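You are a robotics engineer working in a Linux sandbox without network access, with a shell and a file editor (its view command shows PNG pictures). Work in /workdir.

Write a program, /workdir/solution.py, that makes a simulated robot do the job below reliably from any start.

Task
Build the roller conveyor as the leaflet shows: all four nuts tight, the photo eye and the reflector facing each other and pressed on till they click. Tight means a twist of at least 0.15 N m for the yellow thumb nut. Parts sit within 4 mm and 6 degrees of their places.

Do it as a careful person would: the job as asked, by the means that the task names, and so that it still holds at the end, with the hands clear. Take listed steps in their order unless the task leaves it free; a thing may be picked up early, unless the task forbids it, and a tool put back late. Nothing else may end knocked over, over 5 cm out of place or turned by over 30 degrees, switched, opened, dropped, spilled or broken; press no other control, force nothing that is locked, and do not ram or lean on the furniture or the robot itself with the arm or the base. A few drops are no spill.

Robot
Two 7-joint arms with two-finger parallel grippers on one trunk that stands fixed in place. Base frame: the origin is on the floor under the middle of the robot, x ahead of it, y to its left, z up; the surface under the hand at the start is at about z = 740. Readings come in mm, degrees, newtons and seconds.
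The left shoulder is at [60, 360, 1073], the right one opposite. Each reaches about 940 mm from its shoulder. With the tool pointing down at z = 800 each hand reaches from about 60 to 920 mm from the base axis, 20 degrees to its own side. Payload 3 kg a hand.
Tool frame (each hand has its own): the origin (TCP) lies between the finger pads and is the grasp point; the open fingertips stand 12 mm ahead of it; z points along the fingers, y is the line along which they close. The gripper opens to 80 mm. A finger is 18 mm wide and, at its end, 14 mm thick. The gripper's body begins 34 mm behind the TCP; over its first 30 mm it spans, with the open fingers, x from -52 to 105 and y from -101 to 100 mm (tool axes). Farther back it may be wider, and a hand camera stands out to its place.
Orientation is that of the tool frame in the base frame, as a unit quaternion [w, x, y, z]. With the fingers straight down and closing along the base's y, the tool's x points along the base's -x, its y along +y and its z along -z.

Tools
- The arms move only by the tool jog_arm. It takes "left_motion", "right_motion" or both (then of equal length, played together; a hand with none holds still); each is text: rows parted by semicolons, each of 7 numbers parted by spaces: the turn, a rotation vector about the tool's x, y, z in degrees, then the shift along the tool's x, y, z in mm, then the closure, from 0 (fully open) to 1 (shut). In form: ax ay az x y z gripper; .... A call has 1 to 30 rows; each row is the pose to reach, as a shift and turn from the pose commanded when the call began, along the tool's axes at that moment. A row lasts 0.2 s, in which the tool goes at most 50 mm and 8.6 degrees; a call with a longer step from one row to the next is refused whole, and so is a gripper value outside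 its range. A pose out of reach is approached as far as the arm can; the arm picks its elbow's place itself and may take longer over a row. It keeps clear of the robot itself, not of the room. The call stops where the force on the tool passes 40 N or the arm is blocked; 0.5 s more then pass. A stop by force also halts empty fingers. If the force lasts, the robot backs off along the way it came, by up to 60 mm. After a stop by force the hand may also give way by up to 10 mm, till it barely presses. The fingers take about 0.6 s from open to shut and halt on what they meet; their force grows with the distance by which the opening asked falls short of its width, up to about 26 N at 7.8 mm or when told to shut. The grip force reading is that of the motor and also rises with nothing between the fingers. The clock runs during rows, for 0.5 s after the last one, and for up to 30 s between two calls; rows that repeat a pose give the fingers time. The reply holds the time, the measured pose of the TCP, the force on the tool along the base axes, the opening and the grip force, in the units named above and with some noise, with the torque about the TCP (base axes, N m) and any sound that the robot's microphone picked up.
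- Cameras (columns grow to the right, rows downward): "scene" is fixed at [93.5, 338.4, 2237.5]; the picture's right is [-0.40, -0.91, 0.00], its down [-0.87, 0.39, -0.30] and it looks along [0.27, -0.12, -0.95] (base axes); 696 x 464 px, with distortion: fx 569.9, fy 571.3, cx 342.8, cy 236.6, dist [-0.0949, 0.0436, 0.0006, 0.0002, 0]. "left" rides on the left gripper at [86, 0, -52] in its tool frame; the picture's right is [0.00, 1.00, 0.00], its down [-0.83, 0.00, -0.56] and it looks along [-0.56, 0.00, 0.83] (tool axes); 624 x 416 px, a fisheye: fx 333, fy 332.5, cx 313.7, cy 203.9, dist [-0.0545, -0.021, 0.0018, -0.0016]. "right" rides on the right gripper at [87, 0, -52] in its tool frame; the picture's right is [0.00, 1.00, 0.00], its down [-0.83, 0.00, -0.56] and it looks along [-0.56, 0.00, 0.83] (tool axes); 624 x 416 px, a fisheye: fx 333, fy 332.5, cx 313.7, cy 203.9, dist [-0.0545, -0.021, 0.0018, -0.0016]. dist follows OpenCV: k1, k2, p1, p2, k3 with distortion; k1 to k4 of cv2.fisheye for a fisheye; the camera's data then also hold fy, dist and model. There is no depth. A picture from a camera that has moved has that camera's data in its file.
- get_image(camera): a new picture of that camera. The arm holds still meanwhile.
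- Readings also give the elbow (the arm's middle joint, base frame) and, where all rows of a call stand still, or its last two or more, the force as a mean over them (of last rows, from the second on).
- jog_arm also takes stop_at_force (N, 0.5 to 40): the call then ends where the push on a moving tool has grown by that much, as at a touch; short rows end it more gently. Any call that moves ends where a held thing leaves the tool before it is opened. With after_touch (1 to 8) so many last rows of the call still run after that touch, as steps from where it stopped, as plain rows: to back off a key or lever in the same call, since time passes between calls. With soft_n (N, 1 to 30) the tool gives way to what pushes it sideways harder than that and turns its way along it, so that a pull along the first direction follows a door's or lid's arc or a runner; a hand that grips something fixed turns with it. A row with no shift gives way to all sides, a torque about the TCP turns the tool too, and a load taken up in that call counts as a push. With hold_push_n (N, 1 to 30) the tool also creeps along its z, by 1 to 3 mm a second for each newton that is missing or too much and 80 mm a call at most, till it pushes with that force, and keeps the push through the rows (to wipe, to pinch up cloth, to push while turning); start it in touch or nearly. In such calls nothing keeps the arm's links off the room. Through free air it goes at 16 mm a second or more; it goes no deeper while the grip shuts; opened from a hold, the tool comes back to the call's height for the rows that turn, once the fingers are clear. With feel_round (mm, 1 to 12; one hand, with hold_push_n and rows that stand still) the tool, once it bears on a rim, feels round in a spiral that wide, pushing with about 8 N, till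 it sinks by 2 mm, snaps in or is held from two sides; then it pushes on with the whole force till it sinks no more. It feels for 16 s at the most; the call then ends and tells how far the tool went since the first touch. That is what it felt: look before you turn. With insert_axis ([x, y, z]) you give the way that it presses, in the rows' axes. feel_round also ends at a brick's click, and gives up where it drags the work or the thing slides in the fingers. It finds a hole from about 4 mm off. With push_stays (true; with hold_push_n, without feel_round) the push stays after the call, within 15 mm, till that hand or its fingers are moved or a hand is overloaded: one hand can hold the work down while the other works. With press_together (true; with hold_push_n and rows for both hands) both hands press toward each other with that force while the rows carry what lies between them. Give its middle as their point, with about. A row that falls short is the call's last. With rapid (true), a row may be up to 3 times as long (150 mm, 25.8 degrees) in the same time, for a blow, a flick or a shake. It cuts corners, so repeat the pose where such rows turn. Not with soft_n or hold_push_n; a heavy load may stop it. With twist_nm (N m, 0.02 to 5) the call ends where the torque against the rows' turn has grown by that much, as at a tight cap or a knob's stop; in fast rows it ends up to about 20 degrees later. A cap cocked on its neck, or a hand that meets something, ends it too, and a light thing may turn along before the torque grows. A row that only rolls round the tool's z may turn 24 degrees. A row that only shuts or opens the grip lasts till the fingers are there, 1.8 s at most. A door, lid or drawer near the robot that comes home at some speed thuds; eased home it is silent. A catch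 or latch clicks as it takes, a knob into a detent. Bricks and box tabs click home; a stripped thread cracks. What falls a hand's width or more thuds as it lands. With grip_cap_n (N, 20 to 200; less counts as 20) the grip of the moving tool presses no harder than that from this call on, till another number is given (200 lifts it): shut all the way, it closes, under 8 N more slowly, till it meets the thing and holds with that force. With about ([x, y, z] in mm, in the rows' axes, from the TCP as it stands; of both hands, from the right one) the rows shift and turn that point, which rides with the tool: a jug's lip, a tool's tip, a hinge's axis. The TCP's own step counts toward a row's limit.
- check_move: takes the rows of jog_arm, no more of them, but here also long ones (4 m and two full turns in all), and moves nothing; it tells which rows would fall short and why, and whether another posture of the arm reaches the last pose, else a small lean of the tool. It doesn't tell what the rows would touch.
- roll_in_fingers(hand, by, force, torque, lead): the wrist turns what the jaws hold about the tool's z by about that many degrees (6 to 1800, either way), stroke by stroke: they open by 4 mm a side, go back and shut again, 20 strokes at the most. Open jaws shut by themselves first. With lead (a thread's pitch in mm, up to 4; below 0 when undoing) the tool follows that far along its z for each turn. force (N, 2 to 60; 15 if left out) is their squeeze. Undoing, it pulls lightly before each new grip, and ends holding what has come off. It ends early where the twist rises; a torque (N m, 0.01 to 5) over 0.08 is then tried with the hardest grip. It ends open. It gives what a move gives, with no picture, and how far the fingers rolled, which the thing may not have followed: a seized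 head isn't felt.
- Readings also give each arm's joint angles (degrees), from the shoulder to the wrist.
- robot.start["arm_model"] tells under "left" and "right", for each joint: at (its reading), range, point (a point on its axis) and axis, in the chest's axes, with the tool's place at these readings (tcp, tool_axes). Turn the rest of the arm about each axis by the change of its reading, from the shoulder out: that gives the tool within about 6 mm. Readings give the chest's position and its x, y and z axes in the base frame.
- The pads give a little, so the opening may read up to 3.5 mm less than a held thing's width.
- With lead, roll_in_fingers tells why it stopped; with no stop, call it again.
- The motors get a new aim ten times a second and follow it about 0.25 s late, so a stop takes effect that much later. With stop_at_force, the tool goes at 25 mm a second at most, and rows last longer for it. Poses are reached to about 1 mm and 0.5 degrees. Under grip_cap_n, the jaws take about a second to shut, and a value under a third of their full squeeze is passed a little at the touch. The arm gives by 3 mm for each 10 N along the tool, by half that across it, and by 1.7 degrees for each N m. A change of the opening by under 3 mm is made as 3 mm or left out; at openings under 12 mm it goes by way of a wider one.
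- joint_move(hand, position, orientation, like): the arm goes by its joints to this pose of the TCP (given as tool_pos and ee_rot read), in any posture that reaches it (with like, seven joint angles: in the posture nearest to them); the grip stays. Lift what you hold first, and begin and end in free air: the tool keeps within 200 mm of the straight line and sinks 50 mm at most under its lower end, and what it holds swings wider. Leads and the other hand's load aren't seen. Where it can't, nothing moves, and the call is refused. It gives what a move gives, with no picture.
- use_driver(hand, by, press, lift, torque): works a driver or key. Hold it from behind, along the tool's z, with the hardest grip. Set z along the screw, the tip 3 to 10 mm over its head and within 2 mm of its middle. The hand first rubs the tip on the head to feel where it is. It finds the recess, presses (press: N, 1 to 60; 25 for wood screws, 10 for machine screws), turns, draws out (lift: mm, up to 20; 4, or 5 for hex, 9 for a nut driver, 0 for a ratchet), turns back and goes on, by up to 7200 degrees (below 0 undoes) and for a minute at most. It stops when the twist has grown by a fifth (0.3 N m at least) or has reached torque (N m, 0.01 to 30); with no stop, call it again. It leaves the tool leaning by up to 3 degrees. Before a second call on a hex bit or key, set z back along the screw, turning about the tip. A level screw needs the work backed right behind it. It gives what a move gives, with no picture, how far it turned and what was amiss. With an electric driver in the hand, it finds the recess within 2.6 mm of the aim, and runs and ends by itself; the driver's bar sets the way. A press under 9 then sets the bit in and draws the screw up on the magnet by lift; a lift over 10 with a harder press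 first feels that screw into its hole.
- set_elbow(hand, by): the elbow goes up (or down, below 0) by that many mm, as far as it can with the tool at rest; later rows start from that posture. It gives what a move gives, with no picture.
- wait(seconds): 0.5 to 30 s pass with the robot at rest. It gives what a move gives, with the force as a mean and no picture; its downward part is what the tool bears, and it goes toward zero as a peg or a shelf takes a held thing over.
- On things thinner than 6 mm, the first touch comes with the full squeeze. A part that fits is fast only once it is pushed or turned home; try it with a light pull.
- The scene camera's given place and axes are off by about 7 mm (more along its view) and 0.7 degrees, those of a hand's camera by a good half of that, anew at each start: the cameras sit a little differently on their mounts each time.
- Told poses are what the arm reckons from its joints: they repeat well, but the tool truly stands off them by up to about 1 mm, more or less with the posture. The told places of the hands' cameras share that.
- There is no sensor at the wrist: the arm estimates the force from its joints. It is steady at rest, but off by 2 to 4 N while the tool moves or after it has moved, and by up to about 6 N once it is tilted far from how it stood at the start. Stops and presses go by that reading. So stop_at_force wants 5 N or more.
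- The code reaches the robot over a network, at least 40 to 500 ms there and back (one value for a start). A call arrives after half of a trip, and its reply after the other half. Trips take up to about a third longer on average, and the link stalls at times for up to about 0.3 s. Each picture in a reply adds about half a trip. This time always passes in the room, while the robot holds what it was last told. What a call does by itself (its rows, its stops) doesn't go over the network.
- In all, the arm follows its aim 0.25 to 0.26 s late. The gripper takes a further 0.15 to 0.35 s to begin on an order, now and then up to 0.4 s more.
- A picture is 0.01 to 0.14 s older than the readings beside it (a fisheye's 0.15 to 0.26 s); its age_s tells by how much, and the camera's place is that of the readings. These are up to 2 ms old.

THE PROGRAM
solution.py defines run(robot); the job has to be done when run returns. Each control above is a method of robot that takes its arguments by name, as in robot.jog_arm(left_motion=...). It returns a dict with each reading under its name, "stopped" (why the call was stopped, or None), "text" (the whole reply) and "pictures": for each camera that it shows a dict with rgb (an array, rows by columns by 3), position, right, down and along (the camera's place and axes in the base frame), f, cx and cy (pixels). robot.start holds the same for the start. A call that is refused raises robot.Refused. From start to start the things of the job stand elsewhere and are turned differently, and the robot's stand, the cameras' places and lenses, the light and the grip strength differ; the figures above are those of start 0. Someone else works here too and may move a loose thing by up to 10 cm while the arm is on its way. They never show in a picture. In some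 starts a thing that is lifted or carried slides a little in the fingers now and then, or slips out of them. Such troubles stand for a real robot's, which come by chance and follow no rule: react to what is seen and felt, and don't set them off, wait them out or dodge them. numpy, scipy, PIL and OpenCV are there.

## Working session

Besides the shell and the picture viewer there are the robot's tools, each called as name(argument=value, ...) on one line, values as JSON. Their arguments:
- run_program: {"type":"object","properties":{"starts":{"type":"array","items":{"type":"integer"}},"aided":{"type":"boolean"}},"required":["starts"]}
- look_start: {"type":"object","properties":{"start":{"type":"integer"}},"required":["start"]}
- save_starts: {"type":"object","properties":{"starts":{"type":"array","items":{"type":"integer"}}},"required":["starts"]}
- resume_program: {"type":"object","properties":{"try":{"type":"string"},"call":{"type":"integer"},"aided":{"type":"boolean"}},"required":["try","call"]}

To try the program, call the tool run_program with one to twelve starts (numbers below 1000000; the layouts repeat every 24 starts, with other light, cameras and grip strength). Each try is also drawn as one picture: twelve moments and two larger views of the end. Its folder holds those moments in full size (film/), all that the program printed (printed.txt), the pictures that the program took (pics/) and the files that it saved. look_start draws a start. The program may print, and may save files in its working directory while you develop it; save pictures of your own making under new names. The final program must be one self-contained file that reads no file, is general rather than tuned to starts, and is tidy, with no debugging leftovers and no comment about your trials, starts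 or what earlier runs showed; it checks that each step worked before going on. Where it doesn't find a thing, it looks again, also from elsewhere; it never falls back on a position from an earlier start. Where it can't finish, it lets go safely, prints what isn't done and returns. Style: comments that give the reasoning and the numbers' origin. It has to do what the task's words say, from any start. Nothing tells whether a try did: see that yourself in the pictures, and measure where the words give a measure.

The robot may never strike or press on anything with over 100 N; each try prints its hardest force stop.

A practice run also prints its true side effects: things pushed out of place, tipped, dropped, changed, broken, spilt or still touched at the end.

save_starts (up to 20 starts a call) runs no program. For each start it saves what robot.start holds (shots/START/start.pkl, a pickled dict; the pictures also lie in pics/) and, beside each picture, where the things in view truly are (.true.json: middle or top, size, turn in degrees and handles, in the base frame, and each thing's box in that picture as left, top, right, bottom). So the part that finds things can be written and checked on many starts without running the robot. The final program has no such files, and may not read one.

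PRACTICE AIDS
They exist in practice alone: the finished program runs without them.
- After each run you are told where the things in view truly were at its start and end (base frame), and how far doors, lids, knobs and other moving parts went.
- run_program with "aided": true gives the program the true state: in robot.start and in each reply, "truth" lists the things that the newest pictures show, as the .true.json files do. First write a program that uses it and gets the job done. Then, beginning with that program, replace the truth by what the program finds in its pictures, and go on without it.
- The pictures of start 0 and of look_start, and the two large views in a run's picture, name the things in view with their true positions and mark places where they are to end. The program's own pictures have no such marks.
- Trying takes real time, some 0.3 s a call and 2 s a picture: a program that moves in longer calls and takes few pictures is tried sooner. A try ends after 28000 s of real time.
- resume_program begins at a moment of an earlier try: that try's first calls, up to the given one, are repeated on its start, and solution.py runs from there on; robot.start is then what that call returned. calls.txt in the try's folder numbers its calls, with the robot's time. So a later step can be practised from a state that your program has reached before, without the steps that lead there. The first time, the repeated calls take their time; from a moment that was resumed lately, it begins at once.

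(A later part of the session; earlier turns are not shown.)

run_program(starts=[12,13,14,15,16,17,18,19,20,21,22,23])

```text
start 12: the program ran to its end; ended at 48 s after 36 calls; force stops 0; side effects: none; picture: runs/009_start12/film.png
truly, at the start (base frame, mm): grey roller middle [447.0, 442.0, 751.0], turned 175.0 degrees; grey roller middle [468.0, -468.0, 751.0], turned 112.0 degrees; grey roller middle [394.0, 248.0, 751.0], turned -46.0 degrees; grey roller middle [442.0, 14.0, 751.0], turned 0.0 degrees; grey roller middle [753.0, -320.0, 756.0], turned 78.0 degrees; blue roller middle [673.0, 436.0, 751.0], turned 18.0 degrees; grey roller middle [747.0, -490.0, 751.0], turned 84.0 degrees; blue roller middle [705.0, -378.0, 759.0], turned 86.0 degrees; white guide rail middle [378.0, -43.0, 748.0], turned -86.0 degrees; white guide rail middle [424.0, -31.0, 748.0], turned -89.0 degrees; red end stop middle [430.0, -347.0, 764.0], turned 29.0 degrees; yellow thumb nut middle [374.0, 142.0, 748.0], turned -175.0 degrees; yellow thumb nut middle [313.0, 195.0, 748.0], turned -75.0 degrees; yellow thumb nut middle [321.0, -60.0, 748.0], turned 168.0 degrees; yellow thumb nut middle [336.0, 353.0, 748.0], turned -146.0 degrees; black photo eye middle [427.0, -246.0, 752.0], turned -136.0 degrees
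truly, at the end (base frame, mm): grey roller middle [447.0, 442.0, 751.0], turned 175.0 degrees; grey roller middle [468.0, -468.0, 751.0], turned 112.0 degrees; grey roller middle [394.0, 248.0, 751.0], turned -46.0 degrees; grey roller middle [442.0, 14.0, 751.0], turned 0.0 degrees; grey roller middle [753.0, -320.0, 756.0], turned 78.0 degrees; blue roller middle [673.0, 436.0, 751.0], turned 18.0 degrees; grey roller middle [747.0, -490.0, 751.0], turned 84.0 degrees; blue roller middle [705.0, -378.0, 759.0], turned 86.0 degrees; white guide rail middle [378.0, -43.0, 748.0], turned -86.0 degrees; white guide rail middle [424.0, -31.0, 748.0], turned -89.0 degrees; red end stop middle [430.0, -347.0, 764.0], turned 29.0 degrees; yellow thumb nut middle [374.0, 142.0, 748.0], turned -175.0 degrees; yellow thumb nut middle [313.0, 195.0, 748.0], turned -75.0 degrees; yellow thumb nut middle [321.0, -60.0, 748.0], turned 168.0 degrees; yellow thumb nut middle [336.0, 353.0, 748.0], turned -146.0 degrees; black photo eye middle [427.0, -246.0, 752.0], turned -136.0 degrees

start 13: the program ran to its end; ended at 51 s after 36 calls; force stops 0; side effects: none; picture: runs/009_start13/film.png
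truly, at the start (base frame, mm): grey roller middle [785.0, 321.0, 751.0], turned 8.0 degrees; grey roller middle [816.0, -499.0, 751.0], turned 100.0 degrees; grey roller middle [687.0, 374.0, 759.0], turned 4.0 degrees; grey roller middle [437.0, 320.0, 751.0], turned 10.0 degrees; grey roller middle [828.0, -342.0, 751.0], turned -32.0 degrees; blue roller middle [527.0, 356.0, 751.0], turned 122.0 degrees; grey roller middle [573.0, -399.0, 751.0], turned -104.0 degrees; blue roller middle [533.0, -181.0, 751.0], turned -97.0 degrees; white guide rail middle [445.0, 13.0, 748.0], turned 99.0 degrees; white guide rail middle [538.0, 58.0, 748.0], turned 93.0 degrees; red end stop middle [518.0, -280.0, 764.0], turned 162.0 degrees; yellow thumb nut middle [555.0, 468.0, 748.0], turned -67.0 degrees; yellow thumb nut middle [494.0, 243.0, 748.0], turned 143.0 degrees; yellow thumb nut middle [619.0, 411.0, 748.0], turned -38.0 degrees; yellow thumb nut middle [430.0, 221.0, 748.0], turned 17.0 degrees; black photo eye middle [591.0, -264.0, 752.0], turned -90.0 degrees
truly, at the end (base frame, mm): grey roller middle [785.0, 321.0, 751.0], turned 8.0 degrees; grey roller middle [816.0, -499.0, 751.0], turned 100.0 degrees; grey roller middle [687.0, 374.0, 759.0], turned 4.0 degrees; grey roller middle [437.0, 320.0, 751.0], turned 10.0 degrees; grey roller middle [828.0, -342.0, 751.0], turned -32.0 degrees; blue roller middle [527.0, 356.0, 751.0], turned 122.0 degrees; grey roller middle [573.0, -399.0, 751.0], turned -104.0 degrees; blue roller middle [533.0, -181.0, 751.0], turned -97.0 degrees; white guide rail middle [445.0, 13.0, 748.0], turned 99.0 degrees; white guide rail middle [538.0, 58.0, 748.0], turned 93.0 degrees; red end stop middle [518.0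, -280.0, 764.0], turned 162.0 degrees; yellow thumb nut middle [555.0, 468.0, 748.0], turned -67.0 degrees; yellow thumb nut middle [494.0, 243.0, 748.0], turned 143.0 degrees; yellow thumb nut middle [619.0, 411.0, 748.0], turned -38.0 degrees; yellow thumb nut middle [430.0, 221.0, 748.0], turned 17.0 degrees; black photo eye middle [591.0, -264.0, 752.0], turned -90.0 degrees

start 14: the program ran to its end; ended at 46 s after 36 calls; force stops 0; side effects: none; picture: runs/009_start14/film.png
truly, at the start (base frame, mm): grey roller middle [645.0, 435.0, 759.0], turned -90.0 degrees; grey roller middle [577.0, -420.0, 751.0], turned -78.0 degrees; grey roller middle [705.0, 286.0, 753.0], turned 0.0 degrees; grey roller middle [493.0, 301.0, 751.0], turned -1.0 degrees; grey roller middle [564.0, -337.0, 756.0], turned -92.0 degrees; blue roller middle [645.0, 391.0, 759.0], turned -90.0 degrees; grey roller middle [397.0, -308.0, 751.0], turned -64.0 degrees; blue roller middle [765.0, -327.0, 751.0], turned 10.0 degrees; white guide rail middle [426.0, 73.0, 748.0], turned -92.0 degrees; white guide rail middle [488.0, 72.0, 748.0], turned -83.0 degrees; red end stop middle [515.0, -241.0, 764.0], turned 38.0 degrees; yellow thumb nut middle [483.0, 433.0, 748.0], turned 24.0 degrees; yellow thumb nut middle [376.0, 143.0, 748.0], turned 2.0 degrees; yellow thumb nut middle [445.0, 345.0, 748.0], turned -27.0 degrees; yellow thumb nut middle [697.0, 533.0, 748.0], turned 164.0 degrees; black photo eye middle [447.0, -148.0, 752.0], turned 100.0 degrees
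truly, at the end (base frame, mm): grey roller middle [645.0, 435.0, 759.0], turned -90.0 degrees; grey roller middle [577.0, -420.0, 751.0], turned -78.0 degrees; grey roller middle [705.0, 286.0, 753.0], turned 0.0 degrees; grey roller middle [493.0, 301.0, 751.0], turned -1.0 degrees; grey roller middle [564.0, -337.0, 756.0], turned -92.0 degrees; blue roller middle [645.0, 391.0, 759.0], turned -90.0 degrees; grey roller middle [397.0, -308.0, 751.0], turned -64.0 degrees; blue roller middle [765.0, -327.0, 751.0], turned 10.0 degrees; white guide rail middle [426.0, 73.0, 748.0], turned -92.0 degrees; white guide rail middle [488.0, 72.0, 748.0], turned -83.0 degrees; red end stop middle [515.0, -241.0, 764.0], turned 38.0 degrees; yellow thumb nut middle [483.0, 433.0, 748.0], turned 24.0 degrees; yellow thumb nut middle [376.0, 143.0, 748.0], turned 2.0 degrees; yellow thumb nut middle [445.0, 345.0, 748.0], turned -27.0 degrees; yellow thumb nut middle [697.0, 533.0, 748.0], turned 164.0 degrees; black photo eye middle [447.0, -148.0, 752.0], turned 100.0 degrees

start 15: the program ran to its end; ended at 50 s after 36 calls; force stops 0; side effects: none; picture: runs/009_start15/film.png
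truly, at the start (base frame, mm): grey roller middle [885.0, 285.0, 751.0], turned 39.0 degrees; grey roller middle [552.0, -285.0, 751.0], turned -56.0 degrees; grey roller middle [773.0, 498.0, 751.0], turned -154.0 degrees; grey roller middle [668.0, 449.0, 751.0], turned 134.0 degrees; grey roller middle [540.0, -426.0, 751.0], turned 89.0 degrees; blue roller middle [564.0, 323.0, 751.0], turned 92.0 degrees; grey roller middle [883.0, -305.0, 751.0], turned 88.0 degrees; blue roller middle [795.0, -135.0, 751.0], turned -23.0 degrees; white guide rail middle [468.0, -39.0, 748.0], turned 93.0 degrees; white guide rail middle [550.0, 19.0, 748.0], turned -94.0 degrees; red end stop middle [458.0, -314.0, 764.0], turned 174.0 degrees; yellow thumb nut middle [456.0, 190.0, 748.0], turned 73.0 degrees; yellow thumb nut middle [471.0, 262.0, 748.0], turned -47.0 degrees; yellow thumb nut middle [533.0, 244.0, 748.0], turned -72.0 degrees; yellow thumb nut middle [803.0, 143.0, 748.0], turned 93.0 degrees; black photo eye middle [725.0, -471.0, 752.0], turned -134.0 degrees
truly, at the end (base frame, mm): grey roller middle [885.0, 285.0, 751.0], turned 39.0 degrees; grey roller middle [552.0, -285.0, 751.0], turned -56.0 degrees; grey roller middle [773.0, 498.0, 751.0], turned -154.0 degrees; grey roller middle [668.0, 449.0, 751.0], turned 134.0 degrees; grey roller middle [540.0, -426.0, 751.0], turned 89.0 degrees; blue roller middle [564.0, 323.0, 751.0], turned 92.0 degrees; grey roller middle [883.0, -305.0, 751.0], turned 88.0 degrees; blue roller middle [795.0, -135.0, 751.0], turned -23.0 degrees; white guide rail middle [468.0, -39.0, 748.0], turned 93.0 degrees; white guide rail middle [550.0, 19.0, 748.0], turned -94.0 degrees; red end stop middle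 [458.0, -314.0, 764.0], turned 174.0 degrees; yellow thumb nut middle [456.0, 190.0, 748.0], turned 73.0 degrees; yellow thumb nut middle [471.0, 262.0, 748.0], turned -47.0 degrees; yellow thumb nut middle [533.0, 244.0, 748.0], turned -72.0 degrees; yellow thumb nut middle [803.0, 143.0, 748.0], turned 93.0 degrees; black photo eye middle [725.0, -471.0, 752.0], turned -134.0 degrees

start 16: the program ran to its end; ended at 56 s after 36 calls; force stops 0; side effects: none; picture: runs/009_start16/film.png
truly, at the start (base frame, mm): grey roller middle [727.0, 425.0, 751.0], turned 152.0 degrees; grey roller middle [695.0, -315.0, 759.0], turned -95.0 degrees; grey roller middle [641.0, 240.0, 759.0], turned -95.0 degrees; grey roller middle [637.0, 196.0, 759.0], turned -95.0 degrees; grey roller middle [482.0, -264.0, 751.0], turned -26.0 degrees; blue roller middle [412.0, 265.0, 751.0], turned -177.0 degrees; grey roller middle [490.0, -480.0, 751.0], turned -158.0 degrees; blue roller middle [636.0, -268.0, 756.0], turned -91.0 degrees; white guide rail middle [425.0, -45.0, 748.0], turned -90.0 degrees; white guide rail middle [511.0, -27.0, 748.0], turned -89.0 degrees; red end stop middle [486.0, -369.0, 764.0], turned -82.0 degrees; yellow thumb nut middle [734.0, -135.0, 748.0], turned 157.0 degrees; yellow thumb nut middle [819.0, 295.0, 748.0], turned 79.0 degrees; yellow thumb nut middle [449.0, 152.0, 748.0], turned -27.0 degrees; yellow thumb nut middle [739.0, 17.0, 748.0], turned -116.0 degrees; black photo eye middle [384.0, -246.0, 752.0], turned 60.0 degrees
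truly, at the end (base frame, mm): grey roller middle [727.0, 425.0, 751.0], turned 152.0 degrees; grey roller middle [695.0, -315.0, 759.0], turned -95.0 degrees; grey roller middle [641.0, 240.0, 759.0], turned -95.0 degrees; grey roller middle [637.0, 196.0, 759.0], turned -95.0 degrees; grey roller middle [482.0, -264.0, 751.0], turned -26.0 degrees; blue roller middle [412.0, 265.0, 751.0], turned -177.0 degrees; grey roller middle [490.0, -480.0, 751.0], turned -158.0 degrees; blue roller middle [636.0, -268.0, 756.0], turned -91.0 degrees; white guide rail middle [425.0, -45.0, 748.0], turned -90.0 degrees; white guide rail middle [511.0, -27.0, 748.0], turned -89.0 degrees; red end stop middle [486.0, -369.0, 764.0], turned -82.0 degrees; yellow thumb nut middle [734.0, -135.0, 748.0], turned 157.0 degrees; yellow thumb nut middle [819.0, 295.0, 748.0], turned 79.0 degrees; yellow thumb nut middle [449.0, 152.0, 748.0], turned -27.0 degrees; yellow thumb nut middle [739.0, 17.0, 748.0], turned -116.0 degrees; black photo eye middle [384.0, -246.0, 752.0], turned 60.0 degrees

start 17: the program ran to its end; ended at 63 s after 36 calls; force stops 0; side effects: none; picture: runs/009_start17/film.png
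truly, at the start (base frame, mm): grey roller middle [483.0, 443.0, 751.0], turned -35.0 degrees; grey roller middle [427.0, -374.0, 751.0], turned 66.0 degrees; grey roller middle [686.0, 476.0, 751.0], turned -96.0 degrees; grey roller middle [684.0, 213.0, 751.0], turned -64.0 degrees; grey roller middle [729.0, -344.0, 753.0], turned -91.0 degrees; blue roller middle [819.0, 367.0, 751.0], turned 2.0 degrees; grey roller middle [761.0, -172.0, 751.0], turned 179.0 degrees; blue roller middle [737.0, -439.0, 751.0], turned 158.0 degrees; white guide rail middle [425.0, 5.0, 748.0], turned -90.0 degrees; white guide rail middle [492.0, 153.0, 748.0], turned -88.0 degrees; red end stop middle [472.0, -232.0, 764.0], turned 165.0 degrees; yellow thumb nut middle [372.0, -148.0, 748.0], turned 132.0 degrees; yellow thumb nut middle [424.0, 215.0, 748.0], turned -87.0 degrees; yellow thumb nut middle [412.0, 357.0, 748.0], turned 173.0 degrees; yellow thumb nut middle [380.0, 159.0, 748.0], turned -63.0 degrees; black photo eye middle [638.0, -191.0, 752.0], turned 177.0 degrees
truly, at the end (base frame, mm): grey roller middle [483.0, 443.0, 751.0], turned -35.0 degrees; grey roller middle [427.0, -374.0, 751.0], turned 66.0 degrees; grey roller middle [686.0, 476.0, 751.0], turned -96.0 degrees; grey roller middle [684.0, 213.0, 751.0], turned -64.0 degrees; grey roller middle [729.0, -344.0, 753.0], turned -91.0 degrees; blue roller middle [819.0, 367.0, 751.0], turned 2.0 degrees; grey roller middle [761.0, -172.0, 751.0], turned 179.0 degrees; blue roller middle [737.0, -439.0, 751.0], turned 158.0 degrees; white guide rail middle [425.0, 5.0, 748.0], turned -90.0 degrees; white guide rail middle [492.0, 153.0, 748.0], turned -88.0 degrees; red end stop middle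 [472.0, -232.0, 764.0], turned 165.0 degrees; yellow thumb nut middle [372.0, -148.0, 748.0], turned 132.0 degrees; yellow thumb nut middle [424.0, 215.0, 748.0], turned -87.0 degrees; yellow thumb nut middle [412.0, 357.0, 748.0], turned 173.0 degrees; yellow thumb nut middle [380.0, 159.0, 748.0], turned -63.0 degrees; black photo eye middle [638.0, -191.0, 752.0], turned 177.0 degrees

start 18: the program crashed; ended at 22 s after 16 calls; force stops 0; side effects: none; picture: runs/009_start18/film.png
truly, at the start (base frame, mm): grey roller middle [748.0, 413.0, 751.0], turned -104.0 degrees; grey roller middle [785.0, -310.0, 758.0], turned 91.0 degrees; grey roller middle [808.0, 186.0, 753.0], turned 167.0 degrees; grey roller middle [530.0, 324.0, 751.0], turned 115.0 degrees; grey roller middle [532.0, -345.0, 751.0], turned -167.0 degrees; blue roller middle [745.0, 291.0, 759.0], turned -90.0 degrees; grey roller middle [873.0, -475.0, 751.0], turned 68.0 degrees; blue roller middle [716.0, -418.0, 751.0], turned -33.0 degrees; white guide rail middle [521.0, -75.0, 748.0], turned -92.0 degrees; white guide rail middle [575.0, -75.0, 748.0], turned 96.0 degrees; red end stop middle [633.0, -293.0, 764.0], turned -81.0 degrees; yellow thumb nut middle [584.0, 122.0, 748.0], turned -7.0 degrees; yellow thumb nut middle [611.0, 189.0, 748.0], turned 163.0 degrees; yellow thumb nut middle [505.0, 164.0, 748.0], turned -29.0 degrees; yellow thumb nut middle [474.0, -21.0, 748.0], turned -20.0 degrees; black photo eye middle [757.0, -556.0, 752.0], turned 102.0 degrees
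truly, at the end (base frame, mm): grey roller middle [748.0, 413.0, 751.0], turned -104.0 degrees; grey roller middle [785.0, -310.0, 758.0], turned 91.0 degrees; grey roller middle [808.0, 186.0, 753.0], turned 167.0 degrees; grey roller middle [530.0, 324.0, 751.0], turned 115.0 degrees; grey roller middle [532.0, -345.0, 751.0], turned -167.0 degrees; blue roller middle [745.0, 291.0, 759.0], turned -90.0 degrees; grey roller middle [873.0, -475.0, 751.0], turned 68.0 degrees; blue roller middle [716.0, -418.0, 751.0], turned -33.0 degrees; white guide rail middle [521.0, -75.0, 748.0], turned -92.0 degrees; white guide rail middle [575.0, -75.0, 748.0], turned 96.0 degrees; red end stop middle [633.0, -293.0, 764.0], turned -81.0 degrees; yellow thumb nut middle [584.0, 122.0, 748.0], turned -7.0 degrees; yellow thumb nut middle [611.0, 189.0, 748.0], turned 163.0 degrees; yellow thumb nut middle [505.0, 164.0, 748.0], turned -29.0 degrees; yellow thumb nut middle [474.0, -21.0, 748.0], turned -20.0 degrees; black photo eye middle [757.0, -556.0, 752.0], turned 102.0 degrees
Traceback (most recent call last):
  File "solution.py", line 28, in run
    calib('left',1)
    ~~~~~^^^^^^^^^^
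  File "solution.py", line 27, in calib
    shot(s,(c[0]-40,c[1]+60*sg,1020),0,-22)
    ~~~~^^^^^^^^^^^^^^^^^^^^^^^^^^^^^^^^^^^
  File "solution.py", line 15, in shot
    R=hand_down(yaw,pitch); go(s,pose(np.array(c)-R@CAM,R))
                            ~~^^^^^^^^^^^^^^^^^^^^^^^^^^^^^
  File "solution.py", line 12, in go
    o=robot.joint_move(hand=s,position=T[:3,3].tolist(),orientation=quat(T[:3,:3]),like=q[0].tolist())
Refused: it found no way there; nothing moved

start 19: the program ran to its end; ended at 55 s after 36 calls; force stops 0; side effects: none; picture: runs/009_start19/film.png
truly, at the start (base frame, mm): grey roller middle [552.0, 439.0, 751.0], turned -109.0 degrees; grey roller middle [440.0, -389.0, 751.0], turned 169.0 degrees; grey roller middle [470.0, 207.0, 751.0], turned 139.0 degrees; grey roller middle [701.0, 161.0, 751.0], turned -88.0 degrees; grey roller middle [710.0, -307.0, 759.0], turned -96.0 degrees; blue roller middle [667.0, 298.0, 759.0], turned -87.0 degrees; grey roller middle [604.0, -496.0, 751.0], turned 79.0 degrees; blue roller middle [624.0, -547.0, 751.0], turned -61.0 degrees; white guide rail middle [441.0, -116.0, 748.0], turned 98.0 degrees; white guide rail middle [530.0, -21.0, 748.0], turned -90.0 degrees; red end stop middle [531.0, -270.0, 764.0], turned 17.0 degrees; yellow thumb nut middle [779.0, -40.0, 748.0], turned 88.0 degrees; yellow thumb nut middle [509.0, 314.0, 748.0], turned -91.0 degrees; yellow thumb nut middle [795.0, 206.0, 748.0], turned 175.0 degrees; yellow thumb nut middle [458.0, 296.0, 748.0], turned -25.0 degrees; black photo eye middle [598.0, -359.0, 752.0], turned -66.0 degrees
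truly, at the end (base frame, mm): grey roller middle [552.0, 439.0, 751.0], turned -109.0 degrees; grey roller middle [440.0, -389.0, 751.0], turned 169.0 degrees; grey roller middle [470.0, 207.0, 751.0], turned 139.0 degrees; grey roller middle [701.0, 161.0, 751.0], turned -88.0 degrees; grey roller middle [710.0, -307.0, 759.0], turned -96.0 degrees; blue roller middle [667.0, 298.0, 759.0], turned -87.0 degrees; grey roller middle [604.0, -496.0, 751.0], turned 79.0 degrees; blue roller middle [624.0, -547.0, 751.0], turned -61.0 degrees; white guide rail middle [441.0, -116.0, 748.0], turned 98.0 degrees; white guide rail middle [530.0, -21.0, 748.0], turned -90.0 degrees; red end stop middle [531.0, -270.0, 764.0], turned 17.0 degrees; yellow thumb nut middle [779.0, -40.0, 748.0], turned 88.0 degrees; yellow thumb nut middle [509.0, 314.0, 748.0], turned -91.0 degrees; yellow thumb nut middle [795.0, 206.0, 748.0], turned 175.0 degrees; yellow thumb nut middle [458.0, 296.0, 748.0], turned -25.0 degrees; black photo eye middle [598.0, -359.0, 752.0], turned -66.0 degrees

start 20: the program ran to its end; ended at 44 s after 36 calls; force stops 0; side effects: none; picture: runs/009_start20/film.png
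truly, at the start (base frame, mm): grey roller middle [526.0, 429.0, 751.0], turned -86.0 degrees; grey roller middle [550.0, -524.0, 751.0], turned -102.0 degrees; grey roller middle [584.0, 244.0, 759.0], turned -91.0 degrees; grey roller middle [780.0, 326.0, 751.0], turned 45.0 degrees; grey roller middle [597.0, -273.0, 759.0], turned -86.0 degrees; blue roller middle [435.0, 172.0, 751.0], turned -168.0 degrees; grey roller middle [804.0, -270.0, 751.0], turned -9.0 degrees; blue roller middle [472.0, -413.0, 751.0], turned 1.0 degrees; white guide rail middle [320.0, 7.0, 748.0], turned -92.0 degrees; white guide rail middle [395.0, -114.0, 748.0], turned -88.0 degrees; red end stop middle [480.0, -267.0, 764.0], turned 28.0 degrees; yellow thumb nut middle [364.0, 195.0, 748.0], turned -8.0 degrees; yellow thumb nut middle [628.0, 433.0, 748.0], turned -83.0 degrees; yellow thumb nut middle [354.0, 293.0, 748.0], turned -78.0 degrees; yellow thumb nut middle [434.0, 287.0, 748.0], turned -66.0 degrees; black photo eye middle [352.0, -461.0, 752.0], turned 76.0 degrees
truly, at the end (base frame, mm): grey roller middle [526.0, 429.0, 751.0], turned -86.0 degrees; grey roller middle [550.0, -524.0, 751.0], turned -102.0 degrees; grey roller middle [584.0, 244.0, 759.0], turned -91.0 degrees; grey roller middle [780.0, 326.0, 751.0], turned 45.0 degrees; grey roller middle [597.0, -273.0, 759.0], turned -86.0 degrees; blue roller middle [435.0, 172.0, 751.0], turned -168.0 degrees; grey roller middle [804.0, -270.0, 751.0], turned -9.0 degrees; blue roller middle [472.0, -413.0, 751.0], turned 1.0 degrees; white guide rail middle [320.0, 7.0, 748.0], turned -92.0 degrees; white guide rail middle [395.0, -114.0, 748.0], turned -88.0 degrees; red end stop middle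 [480.0, -267.0, 764.0], turned 28.0 degrees; yellow thumb nut middle [364.0, 195.0, 748.0], turned -8.0 degrees; yellow thumb nut middle [628.0, 433.0, 748.0], turned -83.0 degrees; yellow thumb nut middle [354.0, 293.0, 748.0], turned -78.0 degrees; yellow thumb nut middle [434.0, 287.0, 748.0], turned -66.0 degrees; black photo eye middle [352.0, -461.0, 752.0], turned 76.0 degrees

start 21: the program ran to its end; ended at 46 s after 36 calls; force stops 0; side effects: none; picture: runs/009_start21/film.png
truly, at the start (base frame, mm): grey roller middle [510.0, 422.0, 751.0], turned -137.0 degrees; grey roller middle [439.0, -189.0, 751.0], turned 4.0 degrees; grey roller middle [635.0, 154.0, 751.0], turned -101.0 degrees; grey roller middle [655.0, 251.0, 759.0], turned -12.0 degrees; grey roller middle [380.0, -357.0, 751.0], turned -1.0 degrees; blue roller middle [505.0, 185.0, 751.0], turned 141.0 degrees; grey roller middle [760.0, -499.0, 751.0], turned -117.0 degrees; blue roller middle [618.0, -242.0, 751.0], turned 95.0 degrees; white guide rail middle [387.0, -77.0, 748.0], turned 89.0 degrees; white guide rail middle [488.0, -41.0, 748.0], turned -92.0 degrees; red end stop middle [494.0, -332.0, 764.0], turned -101.0 degrees; yellow thumb nut middle [857.0, 152.0, 748.0], turned 20.0 degrees; yellow thumb nut middle [381.0, 146.0, 748.0], turned -72.0 degrees; yellow thumb nut middle [411.0, 213.0, 748.0], turned 169.0 degrees; yellow thumb nut middle [646.0, 399.0, 748.0], turned -133.0 degrees; black photo eye middle [452.0, -409.0, 752.0], turned -5.0 degrees
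truly, at the end (base frame, mm): grey roller middle [510.0, 422.0, 751.0], turned -137.0 degrees; grey roller middle [439.0, -189.0, 751.0], turned 4.0 degrees; grey roller middle [635.0, 154.0, 751.0], turned -101.0 degrees; grey roller middle [655.0, 251.0, 759.0], turned -12.0 degrees; grey roller middle [380.0, -357.0, 751.0], turned -1.0 degrees; blue roller middle [505.0, 185.0, 751.0], turned 141.0 degrees; grey roller middle [760.0, -499.0, 751.0], turned -117.0 degrees; blue roller middle [618.0, -242.0, 751.0], turned 95.0 degrees; white guide rail middle [387.0, -77.0, 748.0], turned 89.0 degrees; white guide rail middle [488.0, -41.0, 748.0], turned -92.0 degrees; red end stop middle [494.0, -332.0, 764.0], turned -101.0 degrees; yellow thumb nut middle [857.0, 152.0, 748.0], turned 20.0 degrees; yellow thumb nut middle [381.0, 146.0, 748.0], turned -72.0 degrees; yellow thumb nut middle [411.0, 213.0, 748.0], turned 169.0 degrees; yellow thumb nut middle [646.0, 399.0, 748.0], turned -133.0 degrees; black photo eye middle [452.0, -409.0, 752.0], turned -5.0 degrees

start 22: the program ran to its end; ended at 51 s after 36 calls; force stops 0; side effects: none; picture: runs/009_start22/film.png
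truly, at the start (base frame, mm): grey roller middle [512.0, 377.0, 751.0], turned 171.0 degrees; grey roller middle [694.0, -458.0, 751.0], turned 72.0 degrees; grey roller middle [500.0, 66.0, 751.0], turned -177.0 degrees; grey roller middle [669.0, 233.0, 759.0], turned -102.0 degrees; grey roller middle [603.0, -289.0, 751.0], turned 24.0 degrees; blue roller middle [787.0, 450.0, 751.0], turned -76.0 degrees; grey roller middle [739.0, -365.0, 759.0], turned -85.0 degrees; blue roller middle [817.0, -289.0, 751.0], turned 80.0 degrees; white guide rail middle [423.0, -17.0, 748.0], turned -92.0 degrees; white guide rail middle [462.0, 111.0, 748.0], turned -91.0 degrees; red end stop middle [487.0, -248.0, 764.0], turned 117.0 degrees; yellow thumb nut middle [528.0, 256.0, 748.0], turned -30.0 degrees; yellow thumb nut middle [401.0, 272.0, 748.0], turned 137.0 degrees; yellow thumb nut middle [506.0, -80.0, 748.0], turned -178.0 degrees; yellow thumb nut middle [393.0, 164.0, 748.0], turned 57.0 degrees; black photo eye middle [369.0, -126.0, 752.0], turned 79.0 degrees
truly, at the end (base frame, mm): grey roller middle [512.0, 377.0, 751.0], turned 171.0 degrees; grey roller middle [694.0, -458.0, 751.0], turned 72.0 degrees; grey roller middle [500.0, 66.0, 751.0], turned -177.0 degrees; grey roller middle [669.0, 233.0, 759.0], turned -102.0 degrees; grey roller middle [603.0, -289.0, 751.0], turned 24.0 degrees; blue roller middle [787.0, 450.0, 751.0], turned -76.0 degrees; grey roller middle [739.0, -365.0, 759.0], turned -85.0 degrees; blue roller middle [817.0, -289.0, 751.0], turned 80.0 degrees; white guide rail middle [423.0, -17.0, 748.0], turned -92.0 degrees; white guide rail middle [462.0, 111.0, 748.0], turned -91.0 degrees; red end stop middle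 [487.0, -248.0, 764.0], turned 117.0 degrees; yellow thumb nut middle [528.0, 256.0, 748.0], turned -30.0 degrees; yellow thumb nut middle [401.0, 272.0, 748.0], turned 137.0 degrees; yellow thumb nut middle [506.0, -80.0, 748.0], turned -178.0 degrees; yellow thumb nut middle [393.0, 164.0, 748.0], turned 57.0 degrees; black photo eye middle [369.0, -126.0, 752.0], turned 79.0 degrees

start 23: the program ran to its end; ended at 53 s after 36 calls; force stops 0; side effects: none; picture: runs/009_start23/film.png
truly, at the start (base frame, mm): grey roller middle [641.0, 365.0, 759.0], turned -122.0 degrees; grey roller middle [624.0, -237.0, 759.0], turned -67.0 degrees; grey roller middle [594.0, 343.0, 759.0], turned -124.0 degrees; grey roller middle [569.0, 306.0, 759.0], turned -124.0 degrees; grey roller middle [474.0, -167.0, 751.0], turned 132.0 degrees; blue roller middle [704.0, 519.0, 751.0], turned -97.0 degrees; grey roller middle [513.0, -430.0, 751.0], turned 160.0 degrees; blue roller middle [669.0, -414.0, 751.0], turned -43.0 degrees; white guide rail middle [386.0, 172.0, 748.0], turned -90.0 degrees; white guide rail middle [436.0, 44.0, 748.0], turned -97.0 degrees; red end stop middle [356.0, -174.0, 764.0], turned -155.0 degrees; yellow thumb nut middle [377.0, -33.0, 748.0], turned -72.0 degrees; yellow thumb nut middle [431.0, 287.0, 748.0], turned -95.0 degrees; yellow thumb nut middle [334.0, 298.0, 748.0], turned -67.0 degrees; yellow thumb nut middle [450.0, 440.0, 748.0], turned 42.0 degrees; black photo eye middle [393.0, -291.0, 752.0], turned -41.0 degrees
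truly, at the end (base frame, mm): grey roller middle [641.0, 365.0, 759.0], turned -122.0 degrees; grey roller middle [624.0, -237.0, 759.0], turned -67.0 degrees; grey roller middle [594.0, 343.0, 759.0], turned -124.0 degrees; grey roller middle [569.0, 306.0, 759.0], turned -124.0 degrees; grey roller middle [474.0, -167.0, 751.0], turned 132.0 degrees; blue roller middle [704.0, 519.0, 751.0], turned -97.0 degrees; grey roller middle [513.0, -430.0, 751.0], turned 160.0 degrees; blue roller middle [669.0, -414.0, 751.0], turned -43.0 degrees; white guide rail middle [386.0, 172.0, 748.0], turned -90.0 degrees; white guide rail middle [436.0, 44.0, 748.0], turned -97.0 degrees; red end stop middle [356.0, -174.0, 764.0], turned -155.0 degrees; yellow thumb nut middle [377.0, -33.0, 748.0], turned -72.0 degrees; yellow thumb nut middle [431.0, 287.0, 748.0], turned -95.0 degrees; yellow thumb nut middle [334.0, 298.0, 748.0], turned -67.0 degrees; yellow thumb nut middle [450.0, 440.0, 748.0], turned 42.0 degrees; black photo eye middle [393.0, -291.0, 752.0], turned -41.0 degrees
```

```bash
cd /workdir; ls; ls src dev; wc -l src/* dev/*; cat src/10_geometry.py src/15_sizes.py src/20_camera.py
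```

```text
dev
pics
runs
shots
solution.py
src
start0
view
dev:
__pycache__
c1.py
c2.py
cal0.pkl
calib.py
cam.py
lib.py
m1.py
m2.py
m3.py
m4.py
m5.py
mont.py
mv.py
reg.py
survey_prog.py
t1.py
tk.py
truth.py
views0.pkl
views1.pkl

src:
10_geometry.py
15_sizes.py
20_camera.py
30_kin.py
40_plate.py
      57 src/10_geometry.py
      12 src/15_sizes.py
      58 src/20_camera.py
      57 src/30_kin.py
      77 src/40_plate.py
       0 dev/__pycache__
      21 dev/c1.py
      33 dev/c2.py
       0 dev/cal0.pkl
      41 dev/calib.py
      54 dev/cam.py
      24 dev/lib.py
      15 dev/m1.py
       6 dev/m2.py
      10 dev/m3.py
      22 dev/m4.py
      25 dev/m5.py
      13 dev/mont.py
      38 dev/mv.py
      36 dev/reg.py
      35 dev/survey_prog.py
       6 dev/t1.py
      13 dev/tk.py
       7 dev/truth.py
    9486 dev/views0.pkl
    1953 dev/views1.pkl
   12099 total
import numpy as np
import cv2
from scipy import ndimage
from scipy.optimize import least_squares
from scipy.spatial.transform import Rotation

X, Y, Z = np.eye(3)


def rot(axis, degrees):
    return Rotation.from_rotvec(np.asarray(axis, float) * np.radians(degrees)).as_matrix()


def turn_vector(R):
    return np.degrees(Rotation.from_matrix(R).as_rotvec())


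def pose(p=(0, 0, 0), R=None):
    T = np.eye(4)
    T[:3, 3] = p
    if R is not None:
        T[:3, :3] = R
    return T


def nudge(v):
    """The pose of a shift v[:3] (mm) with a rotation vector v[3:] (degrees)."""
    return pose(v[:3], rot(v[3:6], 1))


def inv(T):
    return pose(-T[:3, :3].T @ T[:3, 3], T[:3, :3].T)


def apply(T, points):
    return np.asarray(points, float) @ T[:3, :3].T + T[:3, 3]


def shifted(T, d):
    return pose(T[:3, 3] + d, T[:3, :3])


def heading(v):
    return np.degrees(np.arctan2(v[1], v[0]))


def wrap(degrees, period=360):
    return (degrees + period / 2) % period - period / 2


def norm(v):
    return np.linalg.norm(v, axis=-1)


def hand_down(yaw=0.0, pitch=0.0):
    """Fingers down with the camera looking toward `yaw`; `pitch` swings the fingers that way too."""
    return rot(Z, yaw) @ rot(Y, -pitch) @ np.diag([-1.0, 1.0, -1.0])
BENCH = 740.0           # height of the bench top, as the task gives it

# The frame, measured from close pictures. Its origin is the middle of the plate's hole grid,
# x runs across the conveyor (away from the robot), y along it (to the left), z up.
PITCH = 12.7                                    # the plate has 15 x 28 square holes at half an inch
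HOLE_X, HOLE_Y = (np.arange(15) - 7) * PITCH, (np.arange(28) - 13.5) * PITCH
PLATE_LEVEL = 11.3                              # of the holes above the bench
BAR_X, BAR_TOP, SLOT_FLOOR = 52.0, 57.5, 46.5   # the two side bars, 12 thick
SLOT_Y = 150.0 - 38.0 * np.arange(8)            # roller slots, from the left
STOP_Y = -150.0                                 # the end stop's slot
STUD_Y, STUD_TOP = (131.0, -97.0), 80.0
POST_X, POST_Y, POST_SEAT, POST_TOP = 85.0, -40.0, 63.0, 72.0
class View:
    """A picture with its lens; T carries the camera's axes (right, down, along) into the base frame."""

    def __init__(self, picture):
        self.rgb = np.ascontiguousarray(picture["rgb"][..., :3])
        u, _, vt = np.linalg.svd(np.array([picture[k] for k in ("right", "down", "along")], float).T)
        self.told = pose(picture["position"], u @ vt)
        self.T = self.told.copy()
        self.focal = np.array([picture["f"], picture.get("fy", picture["f"])], float)
        self.centre = np.array([picture["cx"], picture["cy"]], float)
        self.dist = np.array(picture["dist"], float)
        self.size = np.array(self.rgb.shape[1::-1])
        self.tool = None        # the hand's pose and opening, which tell what the hand hides
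        self.opening = 80.0

    @property
    def eye(self):
        return self.T[:3, 3]

    def bend(self, angle):
        k, a2 = self.dist, angle * angle
        return 1 + a2 * (k[0] + a2 * (k[1] + a2 * (k[2] + a2 * k[3])))

    def project(self, points, T=None):
        T = self.T if T is None else T
        q = (np.asarray(points, float) - T[:3, 3]) @ T[:3, :3]
        r = np.maximum(np.hypot(q[..., 0], q[..., 1]), 1e-9)
        angle = np.arctan2(r, q[..., 2])
        inside = np.minimum(angle, 1.2)             # the lens polynomial folds back farther out
        scale = (inside * self.bend(inside) + angle - inside) / r
        return q[..., :2] * scale[..., None] * self.focal + self.centre

    def rays(self, uv):
        d = (np.asarray(uv, float) - self.centre) / self.focal
        r = np.maximum(norm(d), 1e-9)
        angle = r
        for _ in range(12):
            angle = r / self.bend(np.minimum(angle, 1.2))
        q = np.concatenate([d * (np.sin(angle) / r)[..., None], np.cos(angle)[..., None]], -1)
        return q @ self.T[:3, :3].T

    def on_level(self, uv, z):
        d = self.rays(uv)
        return self.eye + d * ((z - self.eye[2]) / np.minimum(d[..., 2], -1e-6))[..., None]

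    def inside(self, uv, margin=3):
        """Within the picture and within the lens's bright circle, which ends at about 0.98 rad."""
        return ((uv >= margin) & (uv <= self.size - 1 - margin)).all(-1) & (norm((uv - self.centre) / self.focal) < 0.93)

    def sample(self, image, uv, smooth=cv2.INTER_LINEAR):
        flat = uv.astype(np.float32).reshape(-1, uv.shape[-2], 2)
        out = cv2.remap(image, flat[..., 0], flat[..., 1], smooth, borderMode=cv2.BORDER_CONSTANT)
        return out.reshape(uv.shape[:-1] + image.shape[2:])


def sheet(T, xs, ys):
    """The points (x, y, 0) of the frame T as a raster: rows go with x, columns with y."""
    return T[:3, 3] + np.asarray(xs)[:, None, None] * T[:3, 0] + np.asarray(ys)[None, :, None] * T[:3, 1]wc: dev/__pycache__: Is a directory
```

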